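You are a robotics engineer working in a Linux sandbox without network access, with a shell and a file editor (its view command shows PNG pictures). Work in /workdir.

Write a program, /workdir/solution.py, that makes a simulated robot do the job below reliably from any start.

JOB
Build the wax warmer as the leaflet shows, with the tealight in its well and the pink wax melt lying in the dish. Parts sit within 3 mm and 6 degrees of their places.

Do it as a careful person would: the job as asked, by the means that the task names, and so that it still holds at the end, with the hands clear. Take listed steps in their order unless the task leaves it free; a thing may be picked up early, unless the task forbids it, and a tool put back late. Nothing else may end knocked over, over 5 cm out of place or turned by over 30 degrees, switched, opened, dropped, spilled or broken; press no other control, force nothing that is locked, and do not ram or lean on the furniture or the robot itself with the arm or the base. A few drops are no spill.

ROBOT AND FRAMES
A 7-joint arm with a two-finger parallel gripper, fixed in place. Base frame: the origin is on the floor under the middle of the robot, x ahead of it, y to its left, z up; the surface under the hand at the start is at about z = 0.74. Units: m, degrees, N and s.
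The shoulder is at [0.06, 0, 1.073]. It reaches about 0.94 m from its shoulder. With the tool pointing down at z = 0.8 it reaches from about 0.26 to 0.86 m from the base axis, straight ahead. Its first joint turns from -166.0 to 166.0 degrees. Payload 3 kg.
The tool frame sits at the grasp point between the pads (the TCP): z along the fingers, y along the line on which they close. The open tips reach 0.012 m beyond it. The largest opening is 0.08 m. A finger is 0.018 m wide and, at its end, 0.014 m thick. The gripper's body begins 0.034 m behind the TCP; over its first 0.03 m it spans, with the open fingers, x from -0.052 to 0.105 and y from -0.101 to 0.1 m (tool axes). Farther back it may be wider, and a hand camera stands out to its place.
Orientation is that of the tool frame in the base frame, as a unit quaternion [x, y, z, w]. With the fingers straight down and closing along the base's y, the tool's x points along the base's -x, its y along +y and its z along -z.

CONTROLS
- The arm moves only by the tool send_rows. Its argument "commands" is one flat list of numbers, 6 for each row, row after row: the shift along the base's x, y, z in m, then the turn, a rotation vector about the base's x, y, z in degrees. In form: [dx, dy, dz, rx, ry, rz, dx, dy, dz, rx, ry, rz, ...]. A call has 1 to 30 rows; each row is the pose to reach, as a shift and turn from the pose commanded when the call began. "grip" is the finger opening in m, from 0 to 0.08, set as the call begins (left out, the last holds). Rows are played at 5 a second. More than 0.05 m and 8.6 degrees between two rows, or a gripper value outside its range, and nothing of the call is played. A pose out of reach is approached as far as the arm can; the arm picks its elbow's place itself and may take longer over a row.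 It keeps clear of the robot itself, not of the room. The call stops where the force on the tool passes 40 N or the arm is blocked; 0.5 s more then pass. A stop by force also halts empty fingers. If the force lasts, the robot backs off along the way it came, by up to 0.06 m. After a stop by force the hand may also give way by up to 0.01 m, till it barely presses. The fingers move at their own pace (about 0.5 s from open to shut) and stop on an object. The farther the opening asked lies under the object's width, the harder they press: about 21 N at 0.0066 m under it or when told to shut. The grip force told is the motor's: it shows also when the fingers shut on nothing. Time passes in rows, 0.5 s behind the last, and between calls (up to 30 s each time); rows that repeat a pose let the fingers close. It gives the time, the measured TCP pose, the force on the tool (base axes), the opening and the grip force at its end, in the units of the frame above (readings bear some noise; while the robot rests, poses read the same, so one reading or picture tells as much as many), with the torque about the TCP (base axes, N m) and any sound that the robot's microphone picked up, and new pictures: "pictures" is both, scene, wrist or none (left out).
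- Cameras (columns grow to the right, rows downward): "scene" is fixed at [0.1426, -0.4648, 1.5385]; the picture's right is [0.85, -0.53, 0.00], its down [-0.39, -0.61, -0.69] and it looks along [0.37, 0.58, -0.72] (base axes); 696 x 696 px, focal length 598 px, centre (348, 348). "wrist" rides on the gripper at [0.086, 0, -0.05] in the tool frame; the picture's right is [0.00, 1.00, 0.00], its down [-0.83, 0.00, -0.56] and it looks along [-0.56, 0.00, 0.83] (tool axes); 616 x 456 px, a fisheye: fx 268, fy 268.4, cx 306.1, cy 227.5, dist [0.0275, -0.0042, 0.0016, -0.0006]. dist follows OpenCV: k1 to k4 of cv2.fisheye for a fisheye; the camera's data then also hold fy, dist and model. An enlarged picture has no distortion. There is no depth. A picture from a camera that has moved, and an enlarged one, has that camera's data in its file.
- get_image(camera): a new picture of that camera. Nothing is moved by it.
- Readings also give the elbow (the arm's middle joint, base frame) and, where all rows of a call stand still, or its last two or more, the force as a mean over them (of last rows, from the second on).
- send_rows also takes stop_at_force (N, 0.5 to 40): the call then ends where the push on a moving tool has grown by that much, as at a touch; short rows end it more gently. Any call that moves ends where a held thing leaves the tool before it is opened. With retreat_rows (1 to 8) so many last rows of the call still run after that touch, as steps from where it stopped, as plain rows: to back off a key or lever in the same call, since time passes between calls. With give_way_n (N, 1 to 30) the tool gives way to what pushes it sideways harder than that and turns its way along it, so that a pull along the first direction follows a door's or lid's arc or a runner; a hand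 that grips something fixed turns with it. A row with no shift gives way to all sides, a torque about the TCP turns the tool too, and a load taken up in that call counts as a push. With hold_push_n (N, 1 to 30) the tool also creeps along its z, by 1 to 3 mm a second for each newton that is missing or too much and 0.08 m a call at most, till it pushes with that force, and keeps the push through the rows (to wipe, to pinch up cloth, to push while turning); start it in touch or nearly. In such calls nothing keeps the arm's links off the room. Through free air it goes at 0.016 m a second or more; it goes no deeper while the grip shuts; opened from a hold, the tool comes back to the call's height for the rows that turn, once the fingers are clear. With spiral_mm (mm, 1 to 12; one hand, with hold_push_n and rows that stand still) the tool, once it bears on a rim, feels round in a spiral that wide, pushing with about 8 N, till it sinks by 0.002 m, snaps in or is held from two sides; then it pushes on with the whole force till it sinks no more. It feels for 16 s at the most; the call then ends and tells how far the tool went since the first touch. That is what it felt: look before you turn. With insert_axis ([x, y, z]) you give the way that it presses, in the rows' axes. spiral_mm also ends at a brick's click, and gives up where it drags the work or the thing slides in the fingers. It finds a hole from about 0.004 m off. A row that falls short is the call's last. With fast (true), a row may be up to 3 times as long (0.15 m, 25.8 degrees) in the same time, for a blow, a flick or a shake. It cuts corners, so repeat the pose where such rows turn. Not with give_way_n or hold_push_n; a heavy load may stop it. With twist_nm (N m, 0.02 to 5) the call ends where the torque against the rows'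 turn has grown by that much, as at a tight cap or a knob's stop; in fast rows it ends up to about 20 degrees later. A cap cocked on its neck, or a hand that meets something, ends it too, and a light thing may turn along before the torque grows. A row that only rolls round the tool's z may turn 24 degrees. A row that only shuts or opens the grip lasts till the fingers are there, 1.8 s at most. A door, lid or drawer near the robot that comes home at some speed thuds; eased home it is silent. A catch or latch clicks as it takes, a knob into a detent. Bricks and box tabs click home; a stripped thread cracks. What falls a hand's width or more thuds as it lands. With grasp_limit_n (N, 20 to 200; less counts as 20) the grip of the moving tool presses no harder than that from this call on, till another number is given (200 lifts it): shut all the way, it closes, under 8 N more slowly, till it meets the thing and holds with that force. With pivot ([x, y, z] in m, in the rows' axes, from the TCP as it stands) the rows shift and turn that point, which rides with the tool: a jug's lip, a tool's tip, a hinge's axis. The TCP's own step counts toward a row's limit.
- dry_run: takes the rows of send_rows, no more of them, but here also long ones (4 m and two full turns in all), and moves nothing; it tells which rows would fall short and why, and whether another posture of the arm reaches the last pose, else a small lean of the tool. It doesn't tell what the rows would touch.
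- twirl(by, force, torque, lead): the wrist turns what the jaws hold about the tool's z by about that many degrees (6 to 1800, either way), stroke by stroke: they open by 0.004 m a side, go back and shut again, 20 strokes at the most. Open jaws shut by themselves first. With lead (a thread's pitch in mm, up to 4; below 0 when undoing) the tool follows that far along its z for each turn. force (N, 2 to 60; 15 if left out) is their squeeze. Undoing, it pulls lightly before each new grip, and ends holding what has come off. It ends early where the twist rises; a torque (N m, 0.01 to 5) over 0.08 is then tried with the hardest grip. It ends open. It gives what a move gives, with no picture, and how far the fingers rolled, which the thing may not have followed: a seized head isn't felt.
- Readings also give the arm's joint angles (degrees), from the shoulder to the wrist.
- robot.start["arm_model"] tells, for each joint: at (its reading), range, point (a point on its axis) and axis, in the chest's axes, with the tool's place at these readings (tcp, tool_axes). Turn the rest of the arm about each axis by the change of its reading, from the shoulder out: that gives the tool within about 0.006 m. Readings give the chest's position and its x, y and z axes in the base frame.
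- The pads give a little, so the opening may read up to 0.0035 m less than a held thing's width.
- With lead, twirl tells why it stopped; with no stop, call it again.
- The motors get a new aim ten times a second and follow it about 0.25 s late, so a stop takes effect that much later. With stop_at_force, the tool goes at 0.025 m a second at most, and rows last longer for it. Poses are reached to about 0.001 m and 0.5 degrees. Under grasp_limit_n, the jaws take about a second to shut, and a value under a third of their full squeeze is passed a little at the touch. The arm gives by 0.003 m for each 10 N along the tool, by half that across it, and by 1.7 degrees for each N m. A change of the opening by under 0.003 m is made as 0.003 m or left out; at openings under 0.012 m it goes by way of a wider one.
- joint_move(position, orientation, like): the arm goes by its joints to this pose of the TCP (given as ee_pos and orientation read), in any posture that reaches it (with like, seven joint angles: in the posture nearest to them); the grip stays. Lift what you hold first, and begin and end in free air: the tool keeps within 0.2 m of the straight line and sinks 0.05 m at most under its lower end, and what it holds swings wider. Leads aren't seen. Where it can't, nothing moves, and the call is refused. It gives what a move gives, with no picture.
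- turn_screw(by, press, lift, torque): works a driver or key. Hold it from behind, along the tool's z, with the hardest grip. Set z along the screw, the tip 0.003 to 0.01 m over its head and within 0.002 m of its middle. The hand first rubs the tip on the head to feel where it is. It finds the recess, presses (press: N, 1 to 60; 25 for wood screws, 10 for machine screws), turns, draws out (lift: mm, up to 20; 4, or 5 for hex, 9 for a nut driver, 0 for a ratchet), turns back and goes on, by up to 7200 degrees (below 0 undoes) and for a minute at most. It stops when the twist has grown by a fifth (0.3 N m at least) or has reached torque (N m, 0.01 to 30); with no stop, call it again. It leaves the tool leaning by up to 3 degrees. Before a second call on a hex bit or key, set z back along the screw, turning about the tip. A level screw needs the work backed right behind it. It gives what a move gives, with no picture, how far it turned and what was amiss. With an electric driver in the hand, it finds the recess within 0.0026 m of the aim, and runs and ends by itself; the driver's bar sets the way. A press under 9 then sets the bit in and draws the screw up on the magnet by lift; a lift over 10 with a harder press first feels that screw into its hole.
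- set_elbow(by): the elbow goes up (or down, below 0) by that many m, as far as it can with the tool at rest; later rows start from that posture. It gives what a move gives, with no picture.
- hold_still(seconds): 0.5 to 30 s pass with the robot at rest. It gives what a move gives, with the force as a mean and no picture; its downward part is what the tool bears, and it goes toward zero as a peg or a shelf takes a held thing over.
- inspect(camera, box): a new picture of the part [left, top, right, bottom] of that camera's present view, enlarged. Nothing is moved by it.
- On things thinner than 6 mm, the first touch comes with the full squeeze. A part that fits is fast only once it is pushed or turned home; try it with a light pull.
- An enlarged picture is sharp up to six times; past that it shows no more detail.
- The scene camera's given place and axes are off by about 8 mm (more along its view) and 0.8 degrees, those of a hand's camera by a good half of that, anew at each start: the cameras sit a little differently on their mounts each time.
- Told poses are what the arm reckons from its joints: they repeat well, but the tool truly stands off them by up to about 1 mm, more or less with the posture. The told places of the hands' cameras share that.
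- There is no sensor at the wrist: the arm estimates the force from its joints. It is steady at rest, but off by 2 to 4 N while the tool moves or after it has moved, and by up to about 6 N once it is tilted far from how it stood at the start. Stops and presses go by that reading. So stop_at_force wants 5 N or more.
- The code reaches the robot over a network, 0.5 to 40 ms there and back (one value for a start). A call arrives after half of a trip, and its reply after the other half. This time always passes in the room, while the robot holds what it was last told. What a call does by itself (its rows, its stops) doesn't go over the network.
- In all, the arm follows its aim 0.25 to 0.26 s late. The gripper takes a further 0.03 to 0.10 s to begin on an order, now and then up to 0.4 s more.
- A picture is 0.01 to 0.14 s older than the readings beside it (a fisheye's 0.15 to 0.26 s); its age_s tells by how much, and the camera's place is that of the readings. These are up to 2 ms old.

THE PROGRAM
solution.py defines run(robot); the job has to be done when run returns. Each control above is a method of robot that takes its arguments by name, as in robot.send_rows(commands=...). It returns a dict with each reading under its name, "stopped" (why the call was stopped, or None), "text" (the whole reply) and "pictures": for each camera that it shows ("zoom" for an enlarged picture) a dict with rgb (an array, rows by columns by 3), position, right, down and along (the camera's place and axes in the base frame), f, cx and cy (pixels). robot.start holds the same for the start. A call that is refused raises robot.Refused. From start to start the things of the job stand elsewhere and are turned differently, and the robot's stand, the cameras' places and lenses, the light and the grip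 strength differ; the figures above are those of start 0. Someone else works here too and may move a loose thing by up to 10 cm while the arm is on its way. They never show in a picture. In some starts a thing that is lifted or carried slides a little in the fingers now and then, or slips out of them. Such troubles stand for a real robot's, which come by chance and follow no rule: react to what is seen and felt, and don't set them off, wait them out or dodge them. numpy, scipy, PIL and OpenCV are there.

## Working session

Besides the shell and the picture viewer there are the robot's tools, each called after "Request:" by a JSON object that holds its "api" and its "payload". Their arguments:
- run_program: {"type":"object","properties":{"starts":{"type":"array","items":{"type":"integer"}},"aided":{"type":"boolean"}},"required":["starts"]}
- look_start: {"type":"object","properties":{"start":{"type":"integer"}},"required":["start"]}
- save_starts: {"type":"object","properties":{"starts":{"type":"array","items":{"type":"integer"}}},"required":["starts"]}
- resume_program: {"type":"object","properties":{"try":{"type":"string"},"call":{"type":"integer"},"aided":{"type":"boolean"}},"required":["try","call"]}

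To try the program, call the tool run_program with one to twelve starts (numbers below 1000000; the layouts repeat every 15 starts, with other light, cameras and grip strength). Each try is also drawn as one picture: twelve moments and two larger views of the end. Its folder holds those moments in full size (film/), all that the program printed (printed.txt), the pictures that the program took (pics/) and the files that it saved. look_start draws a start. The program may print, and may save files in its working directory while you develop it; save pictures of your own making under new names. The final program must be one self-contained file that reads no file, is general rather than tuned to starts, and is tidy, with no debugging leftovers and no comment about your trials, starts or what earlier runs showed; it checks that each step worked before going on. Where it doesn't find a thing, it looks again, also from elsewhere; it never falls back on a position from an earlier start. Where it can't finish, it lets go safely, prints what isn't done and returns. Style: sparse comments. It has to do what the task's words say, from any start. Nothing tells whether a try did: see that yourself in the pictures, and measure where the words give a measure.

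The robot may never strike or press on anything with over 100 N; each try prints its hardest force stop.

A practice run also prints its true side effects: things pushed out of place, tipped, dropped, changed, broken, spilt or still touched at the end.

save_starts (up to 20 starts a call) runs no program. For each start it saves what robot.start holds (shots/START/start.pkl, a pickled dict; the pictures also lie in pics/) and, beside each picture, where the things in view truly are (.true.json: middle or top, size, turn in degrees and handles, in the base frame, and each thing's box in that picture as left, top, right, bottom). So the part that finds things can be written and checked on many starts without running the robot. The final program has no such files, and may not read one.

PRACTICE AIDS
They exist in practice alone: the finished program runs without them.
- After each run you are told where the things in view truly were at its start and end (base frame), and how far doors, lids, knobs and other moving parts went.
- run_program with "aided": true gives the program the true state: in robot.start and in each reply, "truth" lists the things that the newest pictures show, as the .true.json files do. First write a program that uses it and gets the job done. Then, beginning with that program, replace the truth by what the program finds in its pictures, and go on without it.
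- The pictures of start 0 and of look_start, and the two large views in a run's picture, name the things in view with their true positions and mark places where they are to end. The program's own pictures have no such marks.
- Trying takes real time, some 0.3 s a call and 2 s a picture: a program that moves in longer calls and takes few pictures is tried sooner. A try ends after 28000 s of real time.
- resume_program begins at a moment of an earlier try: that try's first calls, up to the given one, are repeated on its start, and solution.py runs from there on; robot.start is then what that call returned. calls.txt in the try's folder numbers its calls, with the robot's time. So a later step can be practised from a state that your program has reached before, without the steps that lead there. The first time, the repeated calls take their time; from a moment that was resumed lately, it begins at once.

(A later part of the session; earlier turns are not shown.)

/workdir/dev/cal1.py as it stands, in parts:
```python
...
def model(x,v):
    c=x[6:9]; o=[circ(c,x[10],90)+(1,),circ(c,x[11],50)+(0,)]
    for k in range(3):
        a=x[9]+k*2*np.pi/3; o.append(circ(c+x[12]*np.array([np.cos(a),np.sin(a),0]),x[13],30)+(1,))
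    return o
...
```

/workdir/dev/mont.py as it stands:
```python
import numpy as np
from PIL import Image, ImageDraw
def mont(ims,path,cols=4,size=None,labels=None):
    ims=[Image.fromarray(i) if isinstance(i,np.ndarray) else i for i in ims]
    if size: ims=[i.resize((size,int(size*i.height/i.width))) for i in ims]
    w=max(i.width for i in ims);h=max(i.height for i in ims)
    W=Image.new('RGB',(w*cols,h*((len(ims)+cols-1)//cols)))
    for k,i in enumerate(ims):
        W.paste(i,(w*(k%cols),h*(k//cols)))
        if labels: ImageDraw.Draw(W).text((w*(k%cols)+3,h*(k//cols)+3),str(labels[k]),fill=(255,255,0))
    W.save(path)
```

View /workdir/a.png

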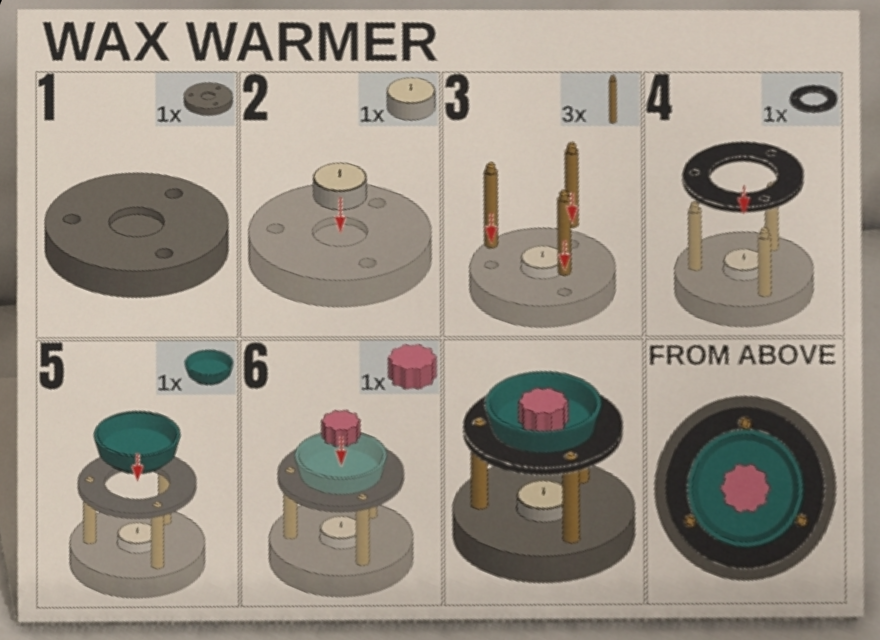

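```bash
mkdir -p /workdir/src; cd /workdir; df -h . | tail -1; cat > src/a_geometry.py <<'E'
"""Builds the wax warmer: tealight, three posts, ring, dish, wax melt, in the leaflet's order."""
import copy

import cv2
import numpy as np
from numpy.linalg import inv, norm
from scipy.optimize import least_squares, minimize
from scipy.spatial.transform import Rotation

# Lengths are in m, angles in degrees. A part's frame sits in the middle of its underside, z up.
TABLE = 0.74
FOOT_R, FOOT_H, WELL_R, WELL_DEPTH = 0.065, 0.022, 0.0196, 0.006
HOLE_CIRCLE, HOLE_R, HOLE_DEPTH = 0.046, 0.0061, 0.015
POST_R, POST_SHOULDER, POST_H = 0.006, 0.076, 0.085
RING_R, RING_BORE, RING_H, RING_HOLE_R, REST_H = 0.057, 0.0317, 0.006, 0.0044, 0.012
TEALIGHT_R, TEALIGHT_H, WAX_R = 0.019, 0.016, 0.0182
MELT_R, MELT_H = 0.017, 0.017
DISH_R, DISH_H, DISH_SEAT, DISH_FLOOR, DISH_FLARE = 0.0412, 0.029, 0.005, 0.008, 15.0
HOLDER_SIZE, HOLDER_PITCH, HOLDER_DEPTH = (0.14, 0.045, 0.022), 0.045, 0.016
LEAFLET_W, LEAFLET_L, LEAFLET_LEAN, LEAFLET_DEPTH = 0.42, 0.305, 60.0, 0.2
FINGER_TIP = 0.012
UP = np.array([0.0, 0.0, 1.0])

# Outer shapes as (radius, height) pairs.
PROFILES = {
    'foot': [(FOOT_R, 0), (FOOT_R, FOOT_H)],
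    'tealight': [(TEALIGHT_R, 0), (TEALIGHT_R, TEALIGHT_H)],
    'post': [(POST_R, 0), (POST_R, POST_SHOULDER), (0.004, 0.082), (0.0023, POST_H)],
    'ring': [(RING_R, 0), (RING_R, RING_H)],
    'dish': [(0.031, 0), (0.036, 0.008), (DISH_R, DISH_H - 0.001)],
    'melt': [(MELT_R, 0), (MELT_R, MELT_H)],
}


def ramp(x, low, high):
    return np.clip((x - low) / (high - low), 0, 1)


def unit(v):
    return v / np.maximum(norm(v, axis=-1, keepdims=True), 1e-12)


def wrap(angle, period=360.0):
    return (angle + period / 2) % period - period / 2


def heading(angle):
    a = np.radians(angle)
    return np.stack([np.cos(a), np.sin(a), np.zeros_like(a)], -1)


def azimuth(v):
    return np.degrees(np.arctan2(v[..., 1], v[..., 0]))


def pose(p=(0, 0, 0), R=np.eye(3)):
    T = np.eye(4)
    T[:3, :3], T[:3, 3] = R, p
    return T


def shift(x=0.0, y=0.0, z=0.0):
    return pose((x, y, z))


def turn(axis, angle):
    return pose(R=Rotation.from_euler(axis, angle, degrees=True).as_matrix())


def nudge(x):
    return pose(x[:3], Rotation.from_rotvec(x[3:6], degrees=True).as_matrix())


def upright(p, yaw=0.0):
    return pose(p) @ turn('z', yaw)


def apply(T, points):
    return np.asarray(points) @ T[:3, :3].T + T[:3, 3]


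def place_of(T):
    return T[..., :3, 3]


def yaw_of(T):
    return float(azimuth(T[:3, 0]))


def lean_of(T):
    return float(np.degrees(np.arccos(np.clip(T[2, 2], -1, 1))))


def gap(A, B):
    return float(norm(place_of(A) - place_of(B)))


def rotation_between(a, b):
    axis = np.cross(a, b)
    return Rotation.from_rotvec(unit(axis) * np.arctan2(norm(axis), a @ b))


def circle(radius, z, n=48):
    return heading(np.arange(n) * 360.0 / n) * radius + UP * z


def solid(profile, n=48):
    return np.vstack([circle(r, z, n) for r, z in profile])


def box(xs, ys, zs, step=1.0):
    """Points on the faces of a box."""
    axes = [np.linspace(a, b, int(np.ceil(abs(b - a) / step)) + 1) for a, b in (xs, ys, zs)]
    points = np.stack(np.meshgrid(*axes), -1).reshape(-1, 3)
    return points[np.any((points == points.min(0)) | (points == points.max(0)), axis=1)]


def hole_places(z):
    return heading(np.arange(3) * 120.0) * HOLE_CIRCLE + UP * z


def finger_blocks(opening, step=1.0):
    inner = opening / 2
    return [box((-x, x), (side * (inner + y0), side * (inner + y1)), zs, step) for side in (-1, 1)
            for x, y0, y1, zs in ((0.009, 0, 0.014, (-0.008, FINGER_TIP)),
                                  (0.010, 0.005, 0.021, (-0.018, -0.006)),
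                                  (0.0105, 0.003, 0.027, (-0.04, -0.018)))]


def leaflet_points(u, s):
    """Places on the printed face, in the frame at the middle of its lower edge (y points back)."""
    u, s = np.broadcast_arrays(np.asarray(u, float), np.asarray(s, float))
    lean = np.radians(LEAFLET_LEAN)
    return np.stack([u, s * np.cos(lean), s * np.sin(lean)], -1)

E
cat > src/b_view.py <<'E'

class View:
    """One picture with its camera; colours are taken relative to those of the table."""

    def __init__(self, picture, mount=np.eye(4), table_colour=None):
        u, _, vt = np.linalg.svd(np.array([picture['right'], picture['down'], picture['along']], float).T)
        self.told = pose(picture['position'], u @ vt)
        self.T = self.told @ mount
        self.focal = np.array([picture['f'], picture.get('fy', picture['f'])], float)
        self.centre = np.array([picture['cx'], picture['cy']], float) - 0.5
        self.dist = picture.get('dist')
        rgb = cv2.GaussianBlur(np.asarray(picture['rgb'], np.float32), (0, 0), 0.9) + 8
        self.size = np.array(rgb.shape[1::-1])
        self.free = np.ones(rgb.shape[:2], np.uint8)
        if self.dist is not None:
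            self._hide_lens_border(rgb)
        log = np.log(rgb)
        light, red, blue = log.mean(2), log[..., 0] - log[..., 1], log[..., 2] - log[..., 1]
        plain = (light > 4.2) & (abs(red - 0.04) < 0.12) & (abs(blue + 0.08) < 0.13)
        if plain.sum() < 100:
            plain = light > 0
        if table_colour is None:
            table_colour = np.median(red[plain]), np.median(blue[plain])
        self.table_colour = table_colour
        level = np.percentile(light[plain], 60)
        self.light, self.red, self.blue = light - level, red - table_colour[0], blue - table_colour[1]
        self.rgb = (rgb / np.exp(level + np.array([table_colour[0], 0, table_colour[1]]))).astype(np.float32)
        self.maps = {}

    def _hide_lens_border(self, rgb):
        rows, cols = np.indices(rgb.shape[:2])
        radius = np.hypot(cols - self.centre[0], rows - self.centre[1])
        lit = rgb.max(2) > 40
        if lit.any():
            self.free[radius > np.percentile(radius[lit], 99.8) - 5] = 0

    @property
    def eye(self):
        return place_of(self.T)

    def map(self, name):
        if name not in self.maps:
            self.maps[name] = np.asarray(MAPS[name](self), np.float32)
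        return self.maps[name]

    def project(self, points, T=None):
        T = self.T if T is None else T
        d = (np.asarray(points) - T[:3, 3]) @ T[:3, :3]
        if self.dist is None:
            return d[..., :2] / np.maximum(d[..., 2:], 1e-3) * self.focal + self.centre
        r = np.hypot(d[..., 0], d[..., 1]) + 1e-12
        t = np.arctan2(r, d[..., 2])
        bent = t * np.polyval([*self.dist[::-1], 1.0], np.minimum(t * t, 2.5))
        return d[..., :2] * (bent / r)[..., None] * self.focal + self.centre

    def ray(self, pixel):
        m = (np.asarray(pixel, float) - self.centre) / self.focal
        if self.dist is None:
            return self.T[:3, :3] @ unit(np.r_[m, 1.0])
        t = bent = norm(m)
        for _ in range(6):
            t = bent / np.polyval([*self.dist[::-1], 1.0], t * t)
        return self.T[:3, :3] @ np.r_[unit(m) * np.sin(t), np.cos(t)]

    def pixel_size(self, point):
        return float(norm(point - self.eye) / self.focal[0])

    def read(self, image, pixels, nearest=False):
        grid = np.clip(pixels, -1e4, 1e4).astype(np.float32)
        flat = grid if grid.ndim == 3 else grid.reshape(1, -1, 2)
        out = cv2.remap(image, flat[..., 0], flat[..., 1], cv2.INTER_NEAREST if nearest else cv2.INTER_LINEAR)
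        return out.reshape(grid.shape[:-1] + image.shape[2:])

    def sample(self, name, points):
        """A map's values at these places, and which of the places are in plain sight."""
        pixels = self.project(points)
        return self.read(self.map(name), pixels), self.read(self.free, pixels, True) > 0

    def without(self, bodies, margin=0.001):
        """The same view with what these convex bodies cover left out."""
        other = copy.copy(self)
        other.free = self.free.copy()
        for body in bodies:
            body = body[unit(body - self.eye) @ self.T[:3, 2] > 0.1]
            if len(body) > 2:
                hull = cv2.convexHull(np.clip(self.project(body), -8000, 8000).round().astype(np.int32))
                cv2.fillConvexPoly(other.free, hull, 0)
                width = int(2 * margin / self.pixel_size(body.mean(0))) + 1
                cv2.polylines(other.free, [hull], True, 0, min(width, 200))
        return other

    def without_hand(self, tool, opening, margin):
        palm = [box((0.0, 0.032), (y, y + 0.02), (-0.05, -0.036)) for y in np.arange(-0.104, 0.1, 0.02)]
        return self.without([apply(tool, b) for b in finger_blocks(opening, 0.01) + palm], margin)


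MAPS = {
    'light': lambda v: v.light,
    'yellowness': lambda v: -v.blue,
    'colour': lambda v: v.rgb,
    'shade': lambda v: np.log(v.rgb) * 0.6,
    'bright': lambda v: v.rgb.mean(2),
    'dim': lambda v: -v.rgb.mean(2),
    'low red': lambda v: -v.rgb[..., 0],
    'teal edge': lambda v: v.rgb[..., 1:].mean(2) - v.rgb[..., 0],
    'pink edge': lambda v: v.rgb[..., 0] - v.rgb[..., 1],
    'gold edge': lambda v: v.rgb[..., 0] - v.rgb[..., 2],
    'teal': lambda v: ramp(-v.red, 0.2, 0.4),
    'pink': lambda v: ramp(v.red, 0.15, 0.3) * ramp(v.blue, 0.03, 0.11),
    'wood': lambda v: ramp(-v.blue, 0.12, 0.26) * ramp(v.red, 0.03, 0.12) * ramp(-v.blue - v.red, -0.03, 0.05),
    'brass': lambda v: ramp(-v.blue, 0.36, 0.55) * ramp(-v.blue - v.red, 0.15, 0.3),
    'plain': lambda v: 1 - ramp(np.hypot(v.red, v.blue), 0.1, 0.2),
    'black': lambda v: ramp(-v.light, 0.65, 0.9) * (1 - ramp(np.hypot(v.red, v.blue), 0.2, 0.35)),
}


# An edge is (points, tangents, outward directions, map): the map is high on the inner side.

def rim(radius, z, name, n=60, centre=(0, 0, 0), inward=False, keep=None):
    out = circle(1.0, 0, n)
    points = out * radius + UP * z + centre
    edge = points, np.cross(UP, out), -out if inward else out
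    chosen = np.ones(n, bool) if keep is None else keep(points, edge[2])
    return tuple(part[chosen] for part in edge) + (name,)


def wall_hidden(eye):
    return lambda points, out: np.sum((eye - points) * out, 1) < 0


def wall_seen(eye):
    return lambda points, out: np.sum((eye - points) * out, 1) > 0


def outline(body, eye, name, spacing=0.002):
    """The contour of a convex body as seen from the eye."""
    ahead = unit(body.mean(0) - eye)
    side = unit(np.cross(ahead, np.eye(3)[np.argmin(abs(ahead))]))
    rays = body - eye
    flat = rays @ np.c_[side, np.cross(ahead, side)] / np.maximum(rays @ ahead, 1e-3)[:, None]
    corners = body[cv2.convexHull((flat * 1000).astype(np.float32), returnPoints=False).ravel()]
    steps = np.roll(corners, -1, 0) - corners
    ends = np.cumsum(norm(steps, axis=1))
    along = np.arange(spacing / 2, ends[-1], spacing)
    i = np.searchsorted(ends, along)
    tangents = unit(steps[i])
    points = corners[i] + steps[i] - tangents * (ends[i] - along)[:, None]
    out = unit(np.cross(tangents, points - eye))
    return points, tangents, out * np.sign(np.sum(out * (points - body.mean(0)), 1))[:, None], name


def foot_edges(eye, well=True, holes=(0, 1, 2)):
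    edges = [rim(FOOT_R, FOOT_H, 'dim', 120, keep=wall_hidden(eye))]
    edges += [rim(HOLE_R, 0, 'dim', 24, hole_places(FOOT_H)[i]) for i in holes]
    return edges + [rim(WELL_R, FOOT_H, 'colour', 48)] * well


def ring_edges(eye, holes=True, bore=True):
    edges = [outline(solid(PROFILES['ring'], 120), eye, 'low red', 0.003)]
    if bore:
        edges += [rim(RING_BORE, RING_H, 'low red', inward=True, keep=wall_hidden(eye)),
                  rim(RING_BORE, 0, 'low red', inward=True, keep=wall_seen(eye))]
    return edges + [rim(RING_HOLE_R, 0, 'shade', 20, c) for c in hole_places(RING_H)] * holes


def post_edges(eye, buried=0.0):
    profile = [(POST_R, buried)] + PROFILES['post'][1:]
    return [outline(solid(profile), eye, 'yellowness' if buried else 'gold edge', 0.001)]


def tealight_edges(eye):
    return [rim(WAX_R, TEALIGHT_H, 'bright', 72)]


def dish_edges(eye):
    return [outline(solid(PROFILES['dish'], 96), eye, 'teal edge')]


def melt_edges(eye):
    return [outline(solid([(MELT_R - 0.0005, 0), (MELT_R - 0.0005, MELT_H)]), eye, 'pink edge', 0.001)]


def holder_edges(eye):
    x, y, z = HOLDER_SIZE
    return [outline(box((-x / 2, x / 2), (-y / 2, y / 2), (0, z)), eye, 'gold edge', 0.003)]


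def trace(view, edges, T, reach):
    """Looks across each edge for its image: model points, pixels, pixel normals, and whether found."""
    span = max(2.5, reach / view.pixel_size(place_of(T)))
    offsets = np.arange(-span - 1.5, span + 1.6, 0.5)
    out = [(np.zeros((0, 3)), np.zeros((0, 2)), np.zeros((0, 2)), np.zeros(0, bool))]
    for local, tangents, outward, name in edges:
        pixels = view.project(apply(T, local))
        clear = np.all((pixels > 3) & (pixels < view.size - 4), axis=1)
        if clear.any():
            clear &= view.read(view.free, pixels, True) > 0
        if not clear.any():
            continue
        local, pixels = local[clear], pixels[clear]
        along = unit(view.project(apply(T, local + 1e-4 * tangents[clear])) - pixels)
        across = np.c_[along[:, 1], -along[:, 0]]
        away = view.project(apply(T, local + 1e-4 * outward[clear])) - pixels
        across *= np.where(np.sum(across * away, 1) < 0, -1, 1)[:, None]
        grid = pixels[:, None] + offsets[None, :, None] * across[:, None]
        profile = sum(view.read(view.map(name), grid + k * along[:, None]) for k in (-1.2, 0, 1.2)) / 3
        slope = profile[:, :-2] - profile[:, 2:]
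        if slope.ndim == 3:
            slope = norm(slope, axis=2) / np.sqrt(3)
        usable = (view.read(view.free, grid, True) > 0) & np.all((grid > 1) & (grid < view.size - 2), axis=2)
        before, here, after = slope[:, :-2], slope[:, 1:-1], slope[:, 2:]
        peaks = (here >= before) & (here >= after) & usable[:, :-4] & usable[:, 4:]
        merit = np.where(peaks, here, 0) * (1 - 0.5 * (offsets[2:-2] / offsets[-1]) ** 2)
        pick = np.arange(len(local)), merit.argmax(1)
        bend = np.minimum(before[pick] - 2 * here[pick] + after[pick], -1e-9)
        offset = offsets[2:-2][pick[1]] + 0.25 * np.clip((before[pick] - after[pick]) / bend, -1, 1)
        out.append((local, pixels + offset[:, None] * across, across, peaks[pick] & (here[pick] > 0.009)))
    return tuple(np.concatenate(part) for part in zip(*out))


class Fit:
    """Fits a model's edges to a view. spread: how far the pose may stray along and about the frame's axes."""

    def __init__(self, view, model, guess, spread, reach=0.004, frame=None, tolerance=0.0005):
        frame = guess if frame is None else frame
        inner = inv(frame) @ guess
        spread = np.asarray(spread, float)
        steps = np.diag([1e-5] * 3 + [1e-2] * 3)
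        pixel = view.pixel_size(place_of(guess))
        tolerance = max(tolerance, pixel)
        x = np.zeros(6)
        self.view, self.T, self.quality, self.count = view, guess, 0.0, 0
        for width in np.geomspace(max(reach, 2 * tolerance), 2 * tolerance, 6):
            local, pixels, normals, found = trace(view, model(apply(inv(self.T), view.eye)), self.T, width)
            if found.sum() < 12:
                return
            self.points, self.pixels, self.normals = local[found], pixels[found], normals[found]
            noise = 0.0002 * np.sqrt(found.sum() / 25)
            for _ in range(4):
                error = self.misfit(frame @ nudge(x) @ inner) * pixel
                slopes = np.array([(self.misfit(frame @ nudge(x + s) @ inner) * pixel - error) / s.sum()
                                   for s in steps]).T * spread
                weights = 1 / (1 + (error / (width / 3.5)) ** 2) / noise ** 2
                x = x - spread * np.linalg.solve(slopes.T @ (slopes * weights[:, None]) + np.eye(6),
                                                 slopes.T @ (weights * error) + x / spread)
            self.T = frame @ nudge(x) @ inner
        self.inliers = abs(self.misfit(self.T)) * pixel < tolerance
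        self.count = int(self.inliers.sum())
        self.quality = self.count / len(found)

    def misfit(self, T, camera=None):
        return np.sum((self.view.project(apply(T, self.points), camera) - self.pixels) * self.normals, 1)

    def good(self, quality=0.55, count=25):
        return self.quality >= quality and self.count >= count

E
cat > src/c_search.py <<'E'

class Plan:
    """A view laid out on a level plane, in which shapes are looked for."""

    def __init__(self, view, z, centre, half, cell=0.002):
        self.view, self.cell = view, cell
        steps = np.arange(-half, half + cell / 2, cell)
        self.points = np.stack(np.broadcast_arrays(centre[0] + steps[None], centre[1] + steps[:, None], z), -1)
        self.pixels = view.project(self.points)
        rays = self.points - view.eye
        distance = norm(rays, axis=2)
        sharp = distance ** 2 / np.maximum(-rays[..., 2], 1e-3) / view.focal[0] < 0.007
        self.free = ((view.read(view.free, self.pixels, True) > 0) & sharp).astype(np.float32)

    def layer(self, name):
        return self.view.read(self.view.map(name), self.pixels)

    def shape(self, size, inside):
        n = int(np.ceil(size / self.cell))
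        y, x = np.mgrid[-n:n + 1, -n:n + 1] * self.cell
        kernel = inside(x, y).astype(np.float32)
        return kernel / kernel.sum()

    def band(self, inner, outer, towards=None):
        def inside(x, y):
            sector = True if towards is None else abs(wrap(np.degrees(np.arctan2(y, x)) - towards)) <= 45
            return (np.hypot(x, y) >= inner) & (np.hypot(x, y) <= outer) & sector
        return self.shape(outer, inside)

    def bar(self, yaw, length, width, margin=0.0):
        """A rectangle, or with a margin a frame of that width around it."""
        def inside(x, y):
            c, s, _ = heading(yaw)
            beyond = np.maximum(abs(x * c + y * s) - length / 2, abs(y * c - x * s) - width / 2)
            return (beyond > 0) & (beyond <= margin) if margin else beyond <= 0
        return self.shape(np.hypot(length, width) / 2 + 1.5 * margin, inside)

    def mean(self, layer, kernel, needed=0.55):
        seen = cv2.filter2D(self.free, -1, kernel, borderType=cv2.BORDER_CONSTANT)
        total = cv2.filter2D(layer * self.free, -1, kernel, borderType=cv2.BORDER_CONSTANT)
        return np.where(seen > needed, total / np.maximum(seen, needed), np.nan)

    def stands_out(self, name, inner, outer):
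        layer = self.layer(name)
        return self.mean(layer, inner) - self.mean(layer, outer, 0.3)

    def peaks(self, score, floor, count=3, apart=0.04):
        score = np.nan_to_num(score, nan=-1.0)
        for _ in range(count):
            at = np.unravel_index(score.argmax(), score.shape)
            if score[at] < floor:
                return
            near = norm(self.points - self.points[at], axis=2) < apart
            middle = self.points[near & (score > 0.95 * score[at])].mean(0)
            yield float(score[at]), middle, at
            score = np.where(near, -1.0, score)


def melt_score(plan):
    return plan.stands_out('pink', plan.band(0, 0.013), plan.band(0.028, 0.038))


def dish_score(plan):
    return plan.stands_out('teal', plan.band(0, 0.036), plan.band(0.056, 0.068))


def ring_score(plan):
    black = plan.layer('black')
    return (plan.mean(black, plan.band(0.035, 0.054)) - plan.mean(black, plan.band(0, 0.024), 0.2)
            - plan.mean(black, plan.band(0.064, 0.076), 0.3))


def tealight_score(plan):
    waxy = plan.layer('light') + 2 * np.clip(plan.layer('yellowness'), -0.03, 0.1)
    inside = plan.band(0, 0.016)
    top = plan.mean(waxy, inside, 0.8)
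    sides = np.sort([np.nan_to_num(top - plan.mean(waxy, plan.band(0.02, 0.026, a), 0.4))
                     for a in range(0, 360, 60)], axis=0)
    even = 1 - ramp(np.sqrt(np.maximum(plan.mean(waxy ** 2, inside, 0.8) - top ** 2, 0)), 0.06, 0.16)
    tint = plan.stands_out('yellowness', inside, plan.band(0.021, 0.03))
    return (np.tanh(sides[:3].mean(0) / 0.2) * even * ramp(tint, 0.005, 0.035)
            * plan.mean(plan.layer('plain'), inside))


def foot_score(plan):
    light = plan.layer('light')
    top = plan.band(0.024, 0.058)
    level = plan.mean(light, top)
    sides = np.sort([np.nan_to_num(plan.mean(light, plan.band(0.074, 0.088, a), 0.3) - level, nan=0.1)
                     for a in range(0, 360, 60)], axis=0)
    return (np.tanh(sides[1:4].mean(0) / 0.2) * (1 - ramp(sides[3], 0.55, 0.8))
            * ramp(plan.mean(plan.layer('plain'), top), 0.4, 0.8)
            * ramp(plan.mean(plan.layer('plain'), plan.band(0.074, 0.088), 0.3), 0.3, 0.7))


# Score, height of the plane above the part's underside, least score.
SEARCHES = {
    'melt': (melt_score, MELT_H / 2, 0.45),
    'dish': (dish_score, 0.018, 0.45),
    'ring': (ring_score, RING_H / 2, 0.45),
    'tealight': (tealight_score, TEALIGHT_H, 0.3),
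    'foot': (foot_score, FOOT_H * 0.7, 0.35),
}


def search(view, name, centre, radius, z=TABLE):
    """Places where a part may stand, the likeliest first, as (score, pose)."""
    if name == 'holder':
        return search_holder(view, centre, radius)
    scorer, height, floor = SEARCHES[name]
    plan = Plan(view, z + height, centre, radius + 0.09, 0.002 if radius < 0.3 or name == 'tealight' else 0.003)
    score = np.where(norm(plan.points[..., :2] - centre[:2], axis=2) <= radius, scorer(plan), np.nan)
    return [(s, upright([p[0], p[1], z])) for s, p, _ in plan.peaks(score, floor)]


def search_holder(view, centre, radius):
    length, width, height = HOLDER_SIZE
    plan = Plan(view, TABLE + 0.6 * height, centre, radius + 0.09, 0.003 if radius < 0.3 else 0.004)
    yaws = np.arange(0, 180, 7.5)
    scores = np.nan_to_num([plan.stands_out('wood', plan.bar(a, length, width), plan.bar(
        a, length + 0.016, width + 0.016, 0.014)) for a in yaws], nan=-1.0)
    return [(s, upright([p[0], p[1], TABLE], yaws[scores[:, at[0], at[1]].argmax()]))
            for s, p, at in plan.peaks(scores.max(0), 0.55, apart=0.1)]


def find_foot_holes(view, foot):
    """The foot's pose by its three dark holes, with how plainly they show."""
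    plan = Plan(view, foot[2, 3] + FOOT_H, place_of(foot), 0.085, 0.001)
    dark = -plan.stands_out('light', plan.band(0, 0.005), plan.band(0.008, 0.012))
    dark = np.clip(np.nan_to_num(dark, nan=0.15), 0, 0.9).astype(np.float32)
    middle, reach, best = len(dark) // 2, 18, (0.0, foot)
    for yaw in np.arange(0, 120, 2.0):
        cells = middle + np.round(heading(yaw + np.arange(3) * 120.0) * HOLE_CIRCLE / plan.cell).astype(int)
        each = [dark[y - reach:y + reach + 1, x - reach:x + reach + 1] for x, y, _ in cells]
        score = (np.min(each, 0) + np.mean(each, 0)) / 2
        row, col = np.unravel_index(score.argmax(), score.shape)
        if score[row, col] > best[0]:
            p = plan.points[middle - reach + row, middle - reach + col]
            best = float(score[row, col]), upright(p - UP * FOOT_H, yaw)
    return best


def find_ring_holes(view, ring, yaws):
    """The ring turned about its axis to where the rims of its holes show best."""
    out = circle(1.0, 0, 24)
    centres = heading(yaws[:, None] + np.arange(3) * 120.0).reshape(len(yaws), 3, 1, 3) * HOLE_CIRCLE + UP * RING_H

    def shade(radius):
        return view.sample('shade', apply(ring, (centres + out * radius).reshape(len(yaws), -1, 3)))
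    (inside, seen), (outside, also_seen) = shade(RING_HOLE_R - 0.0009), shade(RING_HOLE_R + 0.0009)
    plain = shade(RING_HOLE_R + 0.0027)[0]
    step = np.minimum(norm(inside - outside, axis=2), 0.25) - np.minimum(norm(outside - plain, axis=2), 0.25)
    return ring @ turn('z', yaws[np.argmax((step * (seen & also_seen)).sum(1))])


LEAFLET_PINK = leaflet_points([-0.014, 0.052, -0.05, 0.153], [0.127, 0.106, 0.097, 0.066])
LEAFLET_TEAL = leaflet_points([-0.116, -0.152, 0.031, 0.073, 0.133, 0.173, 0.153, 0.153],
                              [0.127, 0.091, 0.109, 0.107, 0.066, 0.066, 0.046, 0.086])


def find_leaflet(view):
    """The leaflet's pose by the pink and teal spots of its print, with a score."""
    soft = {name: cv2.GaussianBlur(view.map(name) * view.free, (0, 0), 1.2) for name in ('pink', 'teal')}

    def score(x):
        T = upright([x[0], x[1], TABLE], x[2])
        if (view.eye - place_of(T)) @ T[:3, 1] > 0.2:
            return 0.0
        return sum(view.read(soft[name], view.project(apply(T, spots))).mean()
                   for name, spots in (('pink', LEAFLET_PINK), ('teal', LEAFLET_TEAL))) / 2
    _, _, stats, blobs = cv2.connectedComponentsWithStats((soft['pink'] > 0.4).astype(np.uint8))
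    trials = []
    for blob in blobs[1:][np.argsort(-stats[1:, cv2.CC_STAT_AREA])[:8]]:
        ray = view.ray(blob)
        for spot in LEAFLET_PINK if ray[2] < -0.05 else []:
            at = view.eye + ray * (TABLE + spot[2] - view.eye[2]) / ray[2]
            for yaw in azimuth(at) - 90 + np.arange(-75, 76, 3.0):
                trials.append(np.r_[(at - apply(turn('z', yaw), spot))[:2], yaw])
    if not trials:
        return 0.0, None
    start = max(trials, key=score)
    simplex = np.vstack([start, start + np.diag([0.004, 0.004, 2.0])])
    best = minimize(lambda x: -score(x), start, method='Nelder-Mead', options={'initial_simplex': simplex})
    return -best.fun, upright([best.x[0], best.x[1], TABLE], best.x[2])


def leaflet_face(leaflet):
    u, s = np.meshgrid(np.linspace(-LEAFLET_W / 2, LEAFLET_W / 2, 9), [0.005, LEAFLET_L / 2, LEAFLET_L])
    face = apply(leaflet, leaflet_points(u, s))
    return [face[:, i:i + 2].reshape(-1, 3) for i in range(8)]

E
cat > dev/lib.py <<'E'
import glob,sys,pickle,json,time,os
sys.path.insert(0,'/workdir/dev')
from mont import mont
for f in sorted(glob.glob('/workdir/src/*.py')): exec(compile(open(f).read(),f,'exec'))
np.set_printoptions(precision=4,suppress=True,linewidth=170)
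def img(v): return np.clip(v.rgb*170,0,255).astype(np.uint8)
def overlay(v,model,T,fit=None):
    im=img(v); im[v.free==0]=(im[v.free==0]*.6+[0,0,70]).astype(np.uint8)
    for P,_,_,_ in model(apply(inv(T),v.eye)):
        for q in np.clip(v.project(apply(T,P)),-999,2000): cv2.circle(im,tuple(int(a*16) for a in q),14,(255,0,0),-1,cv2.LINE_AA,4)
    if fit is not None and fit.count:
        for q in fit.pixels[~fit.inliers]: cv2.circle(im,tuple(int(a*16) for a in q),18,(0,255,0),-1,cv2.LINE_AA,4)
    return im
NAMES={'warmer foot':'foot','tealight':'tealight','dish ring':'ring','wax dish':'dish','wax melt':'melt','post holder':'holder','brass post':'post'}
def layout(s):
    T={}
    for c in('scene','wrist'):
        for t in json.load(open(f'/workdir/shots/{s%15}/pics/000_{c}.true.json'))['things']:
            if t['name'] in NAMES and (c=='scene' or t['name']!='brass post'): T.setdefault(NAMES[t['name']],[]).append(t)
    T['holder']=[T['post'][1]]
    return T
E
cat > dev/t_search.py <<'E'
exec(open('/workdir/dev/lib.py').read())
stat={}
t0=time.time()
for s in range(int(sys.argv[1]),int(sys.argv[2])):
    st=pickle.load(open(f'shots/{s}/start.pkl','rb')); TT=layout(s)
    tool=pose(st['ee_pos'],Rotation.from_quat(st['orientation']).as_matrix())
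    V={'scene':View(st['pictures']['scene']),'wrist':View(st['pictures']['wrist']).without_hand(tool,.08,.004)}
    lf={c:find_leaflet(v) for c,v in V.items()}
    sc,L=max(lf.values(),key=lambda a:a[0])
    d={n:round(float(-(inv(L)@np.r_[t[0]['centre'],1])[1]),3) for n,t in TT.items() if abs((inv(L)@np.r_[t[0]['centre'],1])[0])<.3}
    if s<15: print(s,'leaflet',{c:(round(a[0],2),None if a[1] is None else (place_of(a[1])[:2].round(3),round(yaw_of(a[1])))) for c,a in lf.items()},min(d.items(),key=lambda a:a[1]))
    elif sc<.75: print(s,'weak leaflet',sc)
    for c,v in V.items():
        v=v.without(leaflet_face(lf[c][1] if lf[c][0]>.6 else L),.005)
        for n in('foot','tealight','ring','dish','melt','holder'):
            r=search(v,n,np.array([.5,.2,0]),.75,TABLE+(REST_H if n=='ring' else 0))
            if n=='foot': r=sorted([find_foot_holes(v,T) for _,T in r],key=lambda a:-a[0])
            e=[norm(place_of(T)[:2]-TT[n][0]['centre'][:2]) for _,T in r]
            tr=[a[0] for a,x in zip(r,e) if x<.06]; fa=[a[0] for a,x in zip(r,e) if x>=.06]
            stat.setdefault((n,c),[]).append((tr[0] if tr else 0,fa[0] if fa else 0,s))
for k,x in sorted(stat.items()):
    x=np.array(x); print(k,'found',(x[:,0]>0).sum(),'of',len(x),'true',np.sort(x[x[:,0]>0,0])[[0,1,-1]].round(2),'false',[(round(float(a[1]),2),int(a[2])) for a in x[np.argsort(-x[:,1])][:4] if a[1]>0],'missed',x[x[:,0]==0,2].astype(int) if k[1]=='scene' else '')
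print(time.time()-t0)
E
python3 dev/t_search.py 0 30
```

```text
/dev/vda        252G  1.7G   80G   3% /
0 leaflet {'scene': (np.float64(1.0), (array([0.779, 0.084]), -94)), 'wrist': (np.float64(0.28), (array([0.786, 0.07 ]), -10))} ('melt', 0.078)
1 leaflet {'scene': (np.float64(1.0), (array([0.727, 0.67 ]), -44)), 'wrist': (np.float64(0.6), (array([0.725, 0.689]), -45))} ('dish', 0.197)
2 leaflet {'scene': (np.float64(1.0), (array([0.553, 0.725]), -43)), 'wrist': (np.float64(0.98), (array([0.549, 0.73 ]), -43))} ('post', 0.139)
3 leaflet {'scene': (np.float64(1.0), (array([0.814, 0.161]), -91)), 'wrist': (np.float64(0.67), (array([0.795, 0.164]), -87))} ('melt', 0.165)
4 leaflet {'scene': (np.float64(1.0), (array([0.82 , 0.032]), -93)), 'wrist': (np.float64(0.33), (array([0.825, 0.022]), -90))} ('tealight', 0.12)
5 leaflet {'scene': (np.float64(0.99), (array([0.441, 0.842]), -57)), 'wrist': (np.float64(0.23), (array([0.452, 0.867]), -58))} ('tealight', 0.107)
6 leaflet {'scene': (np.float64(0.99), (array([0.83 , 0.263]), -96)), 'wrist': (np.float64(0.56), (array([0.835, 0.256]), -93))} ('tealight', 0.086)
7 leaflet {'scene': (np.float64(1.0), (array([ 0.818, -0.069]), -98)), 'wrist': (np.float64(0.94), (array([ 0.832, -0.08 ]), -99))} ('melt', 0.127)
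8 leaflet {'scene': (np.float64(0.98), (array([ 0.847, -0.036]), -95)), 'wrist': (np.float64(0.62), (array([ 0.849, -0.044]), -98))} ('tealight', 0.133)
9 leaflet {'scene': (np.float64(1.0), (array([0.528, 0.751]), -43)), 'wrist': (np.float64(0.38), (array([0.549, 0.556]), 31))} ('melt', 0.06)
10 leaflet {'scene': (np.float64(1.0), (array([0.634, 0.579]), -24)), 'wrist': (np.float64(0.94), (array([0.656, 0.566]), -24))} ('tealight', -0.07)
11 leaflet {'scene': (np.float64(0.97), (array([0.633, 0.553]), -33)), 'wrist': (np.float64(0.9), (array([0.658, 0.574]), -35))} ('post', 0.025)
12 leaflet {'scene': (np.float64(1.0), (array([0.596, 0.675]), -57)), 'wrist': (np.float64(0.34), (array([0.573, 0.703]), -64))} ('foot', 0.189)
13 leaflet {'scene': (np.float64(1.0), (array([ 0.764, -0.021]), -84)), 'wrist': (np.float64(0.62), (array([ 0.756, -0.046]), -86))} ('holder', 0.121)
14 leaflet {'scene': (np.float64(0.99), (array([0.834, 0.139]), -92)), 'wrist': (np.float64(0.35), (array([0.827, 0.118]), -91))} ('melt', 0.085)
('dish', 'scene') found 30 of 30 true [0.51 0.77 1.  ] false [(0.9, 16), (0.49, 12), (0.46, 27)] missed []
('dish', 'wrist') found 26 of 30 true [0.81 0.99 1.  ] false [] missed 
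('foot', 'scene') found 13 of 30 true [0.16 0.16 0.76] false [(0.59, 24), (0.53, 13), (0.48, 4), (0.45, 28)] missed [ 0  1  2  3  4  5  8 10 11 12 15 17 19 23 25 26 28]
('foot', 'wrist') found 20 of 30 true [0.13 0.17 0.84] false [(0.38, 19), (0.31, 16), (0.31, 24), (0.29, 8)] missed 
('holder', 'scene') found 30 of 30 true [0.76 0.81 0.97] false [(0.55, 13)] missed []
('holder', 'wrist') found 30 of 30 true [0.62 0.65 0.95] false [(0.73, 18), (0.65, 7)] missed 
('melt', 'scene') found 30 of 30 true [1. 1. 1.] false [] missed []
('melt', 'wrist') found 29 of 30 true [0.54 0.86 1.  ] false [] missed 
('ring', 'scene') found 30 of 30 true [0.56 0.68 0.99] false [] missed []
('ring', 'wrist') found 29 of 30 true [0.76 0.77 1.  ] false [] missed 
('tealight', 'scene') found 30 of 30 true [0.76 0.78 0.98] false [(0.81, 0), (0.78, 4), (0.77, 10), (0.74, 6)] missed []
('tealight', 'wrist') found 17 of 30 true [0.53 0.67 0.96] false [(0.69, 19), (0.67, 21), (0.57, 28), (0.56, 11)] missed 
120.15067672729492
```

```bash
cd /workdir; cat > dev/t2.py <<'E'
exec(open('/workdir/dev/lib.py').read())
ims=[]
for s,c,n in [(0,'scene','foot'),(4,'scene','foot'),(0,'scene','tealight'),(10,'scene','tealight'),(19,'wrist','tealight'),(28,'wrist','tealight')]:
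    st=pickle.load(open(f'shots/{s}/start.pkl','rb')); TT=layout(s)
    tool=pose(st['ee_pos'],Rotation.from_quat(st['orientation']).as_matrix())
    V={'scene':View(st['pictures']['scene']),'wrist':View(st['pictures']['wrist']).without_hand(tool,.08,.004)}
    L=find_leaflet(V['scene'])[1]; v=V[c].without(leaflet_face(L),.005)
    im=img(v); im[v.free==0]//=2
    for sc,T in search(v,n,np.array([.5,.2,0]),.75):
        q=v.project(place_of(T)).astype(int); cv2.circle(im,tuple(q),12,(255,0,0),2); cv2.putText(im,'%.2f'%sc,tuple(q+12),0,.8,(255,0,0),2)
    ims.append(im)
mont(ims,'a.png',3,450)
E
python3 dev/t2.py
```

```text
(no output)
```

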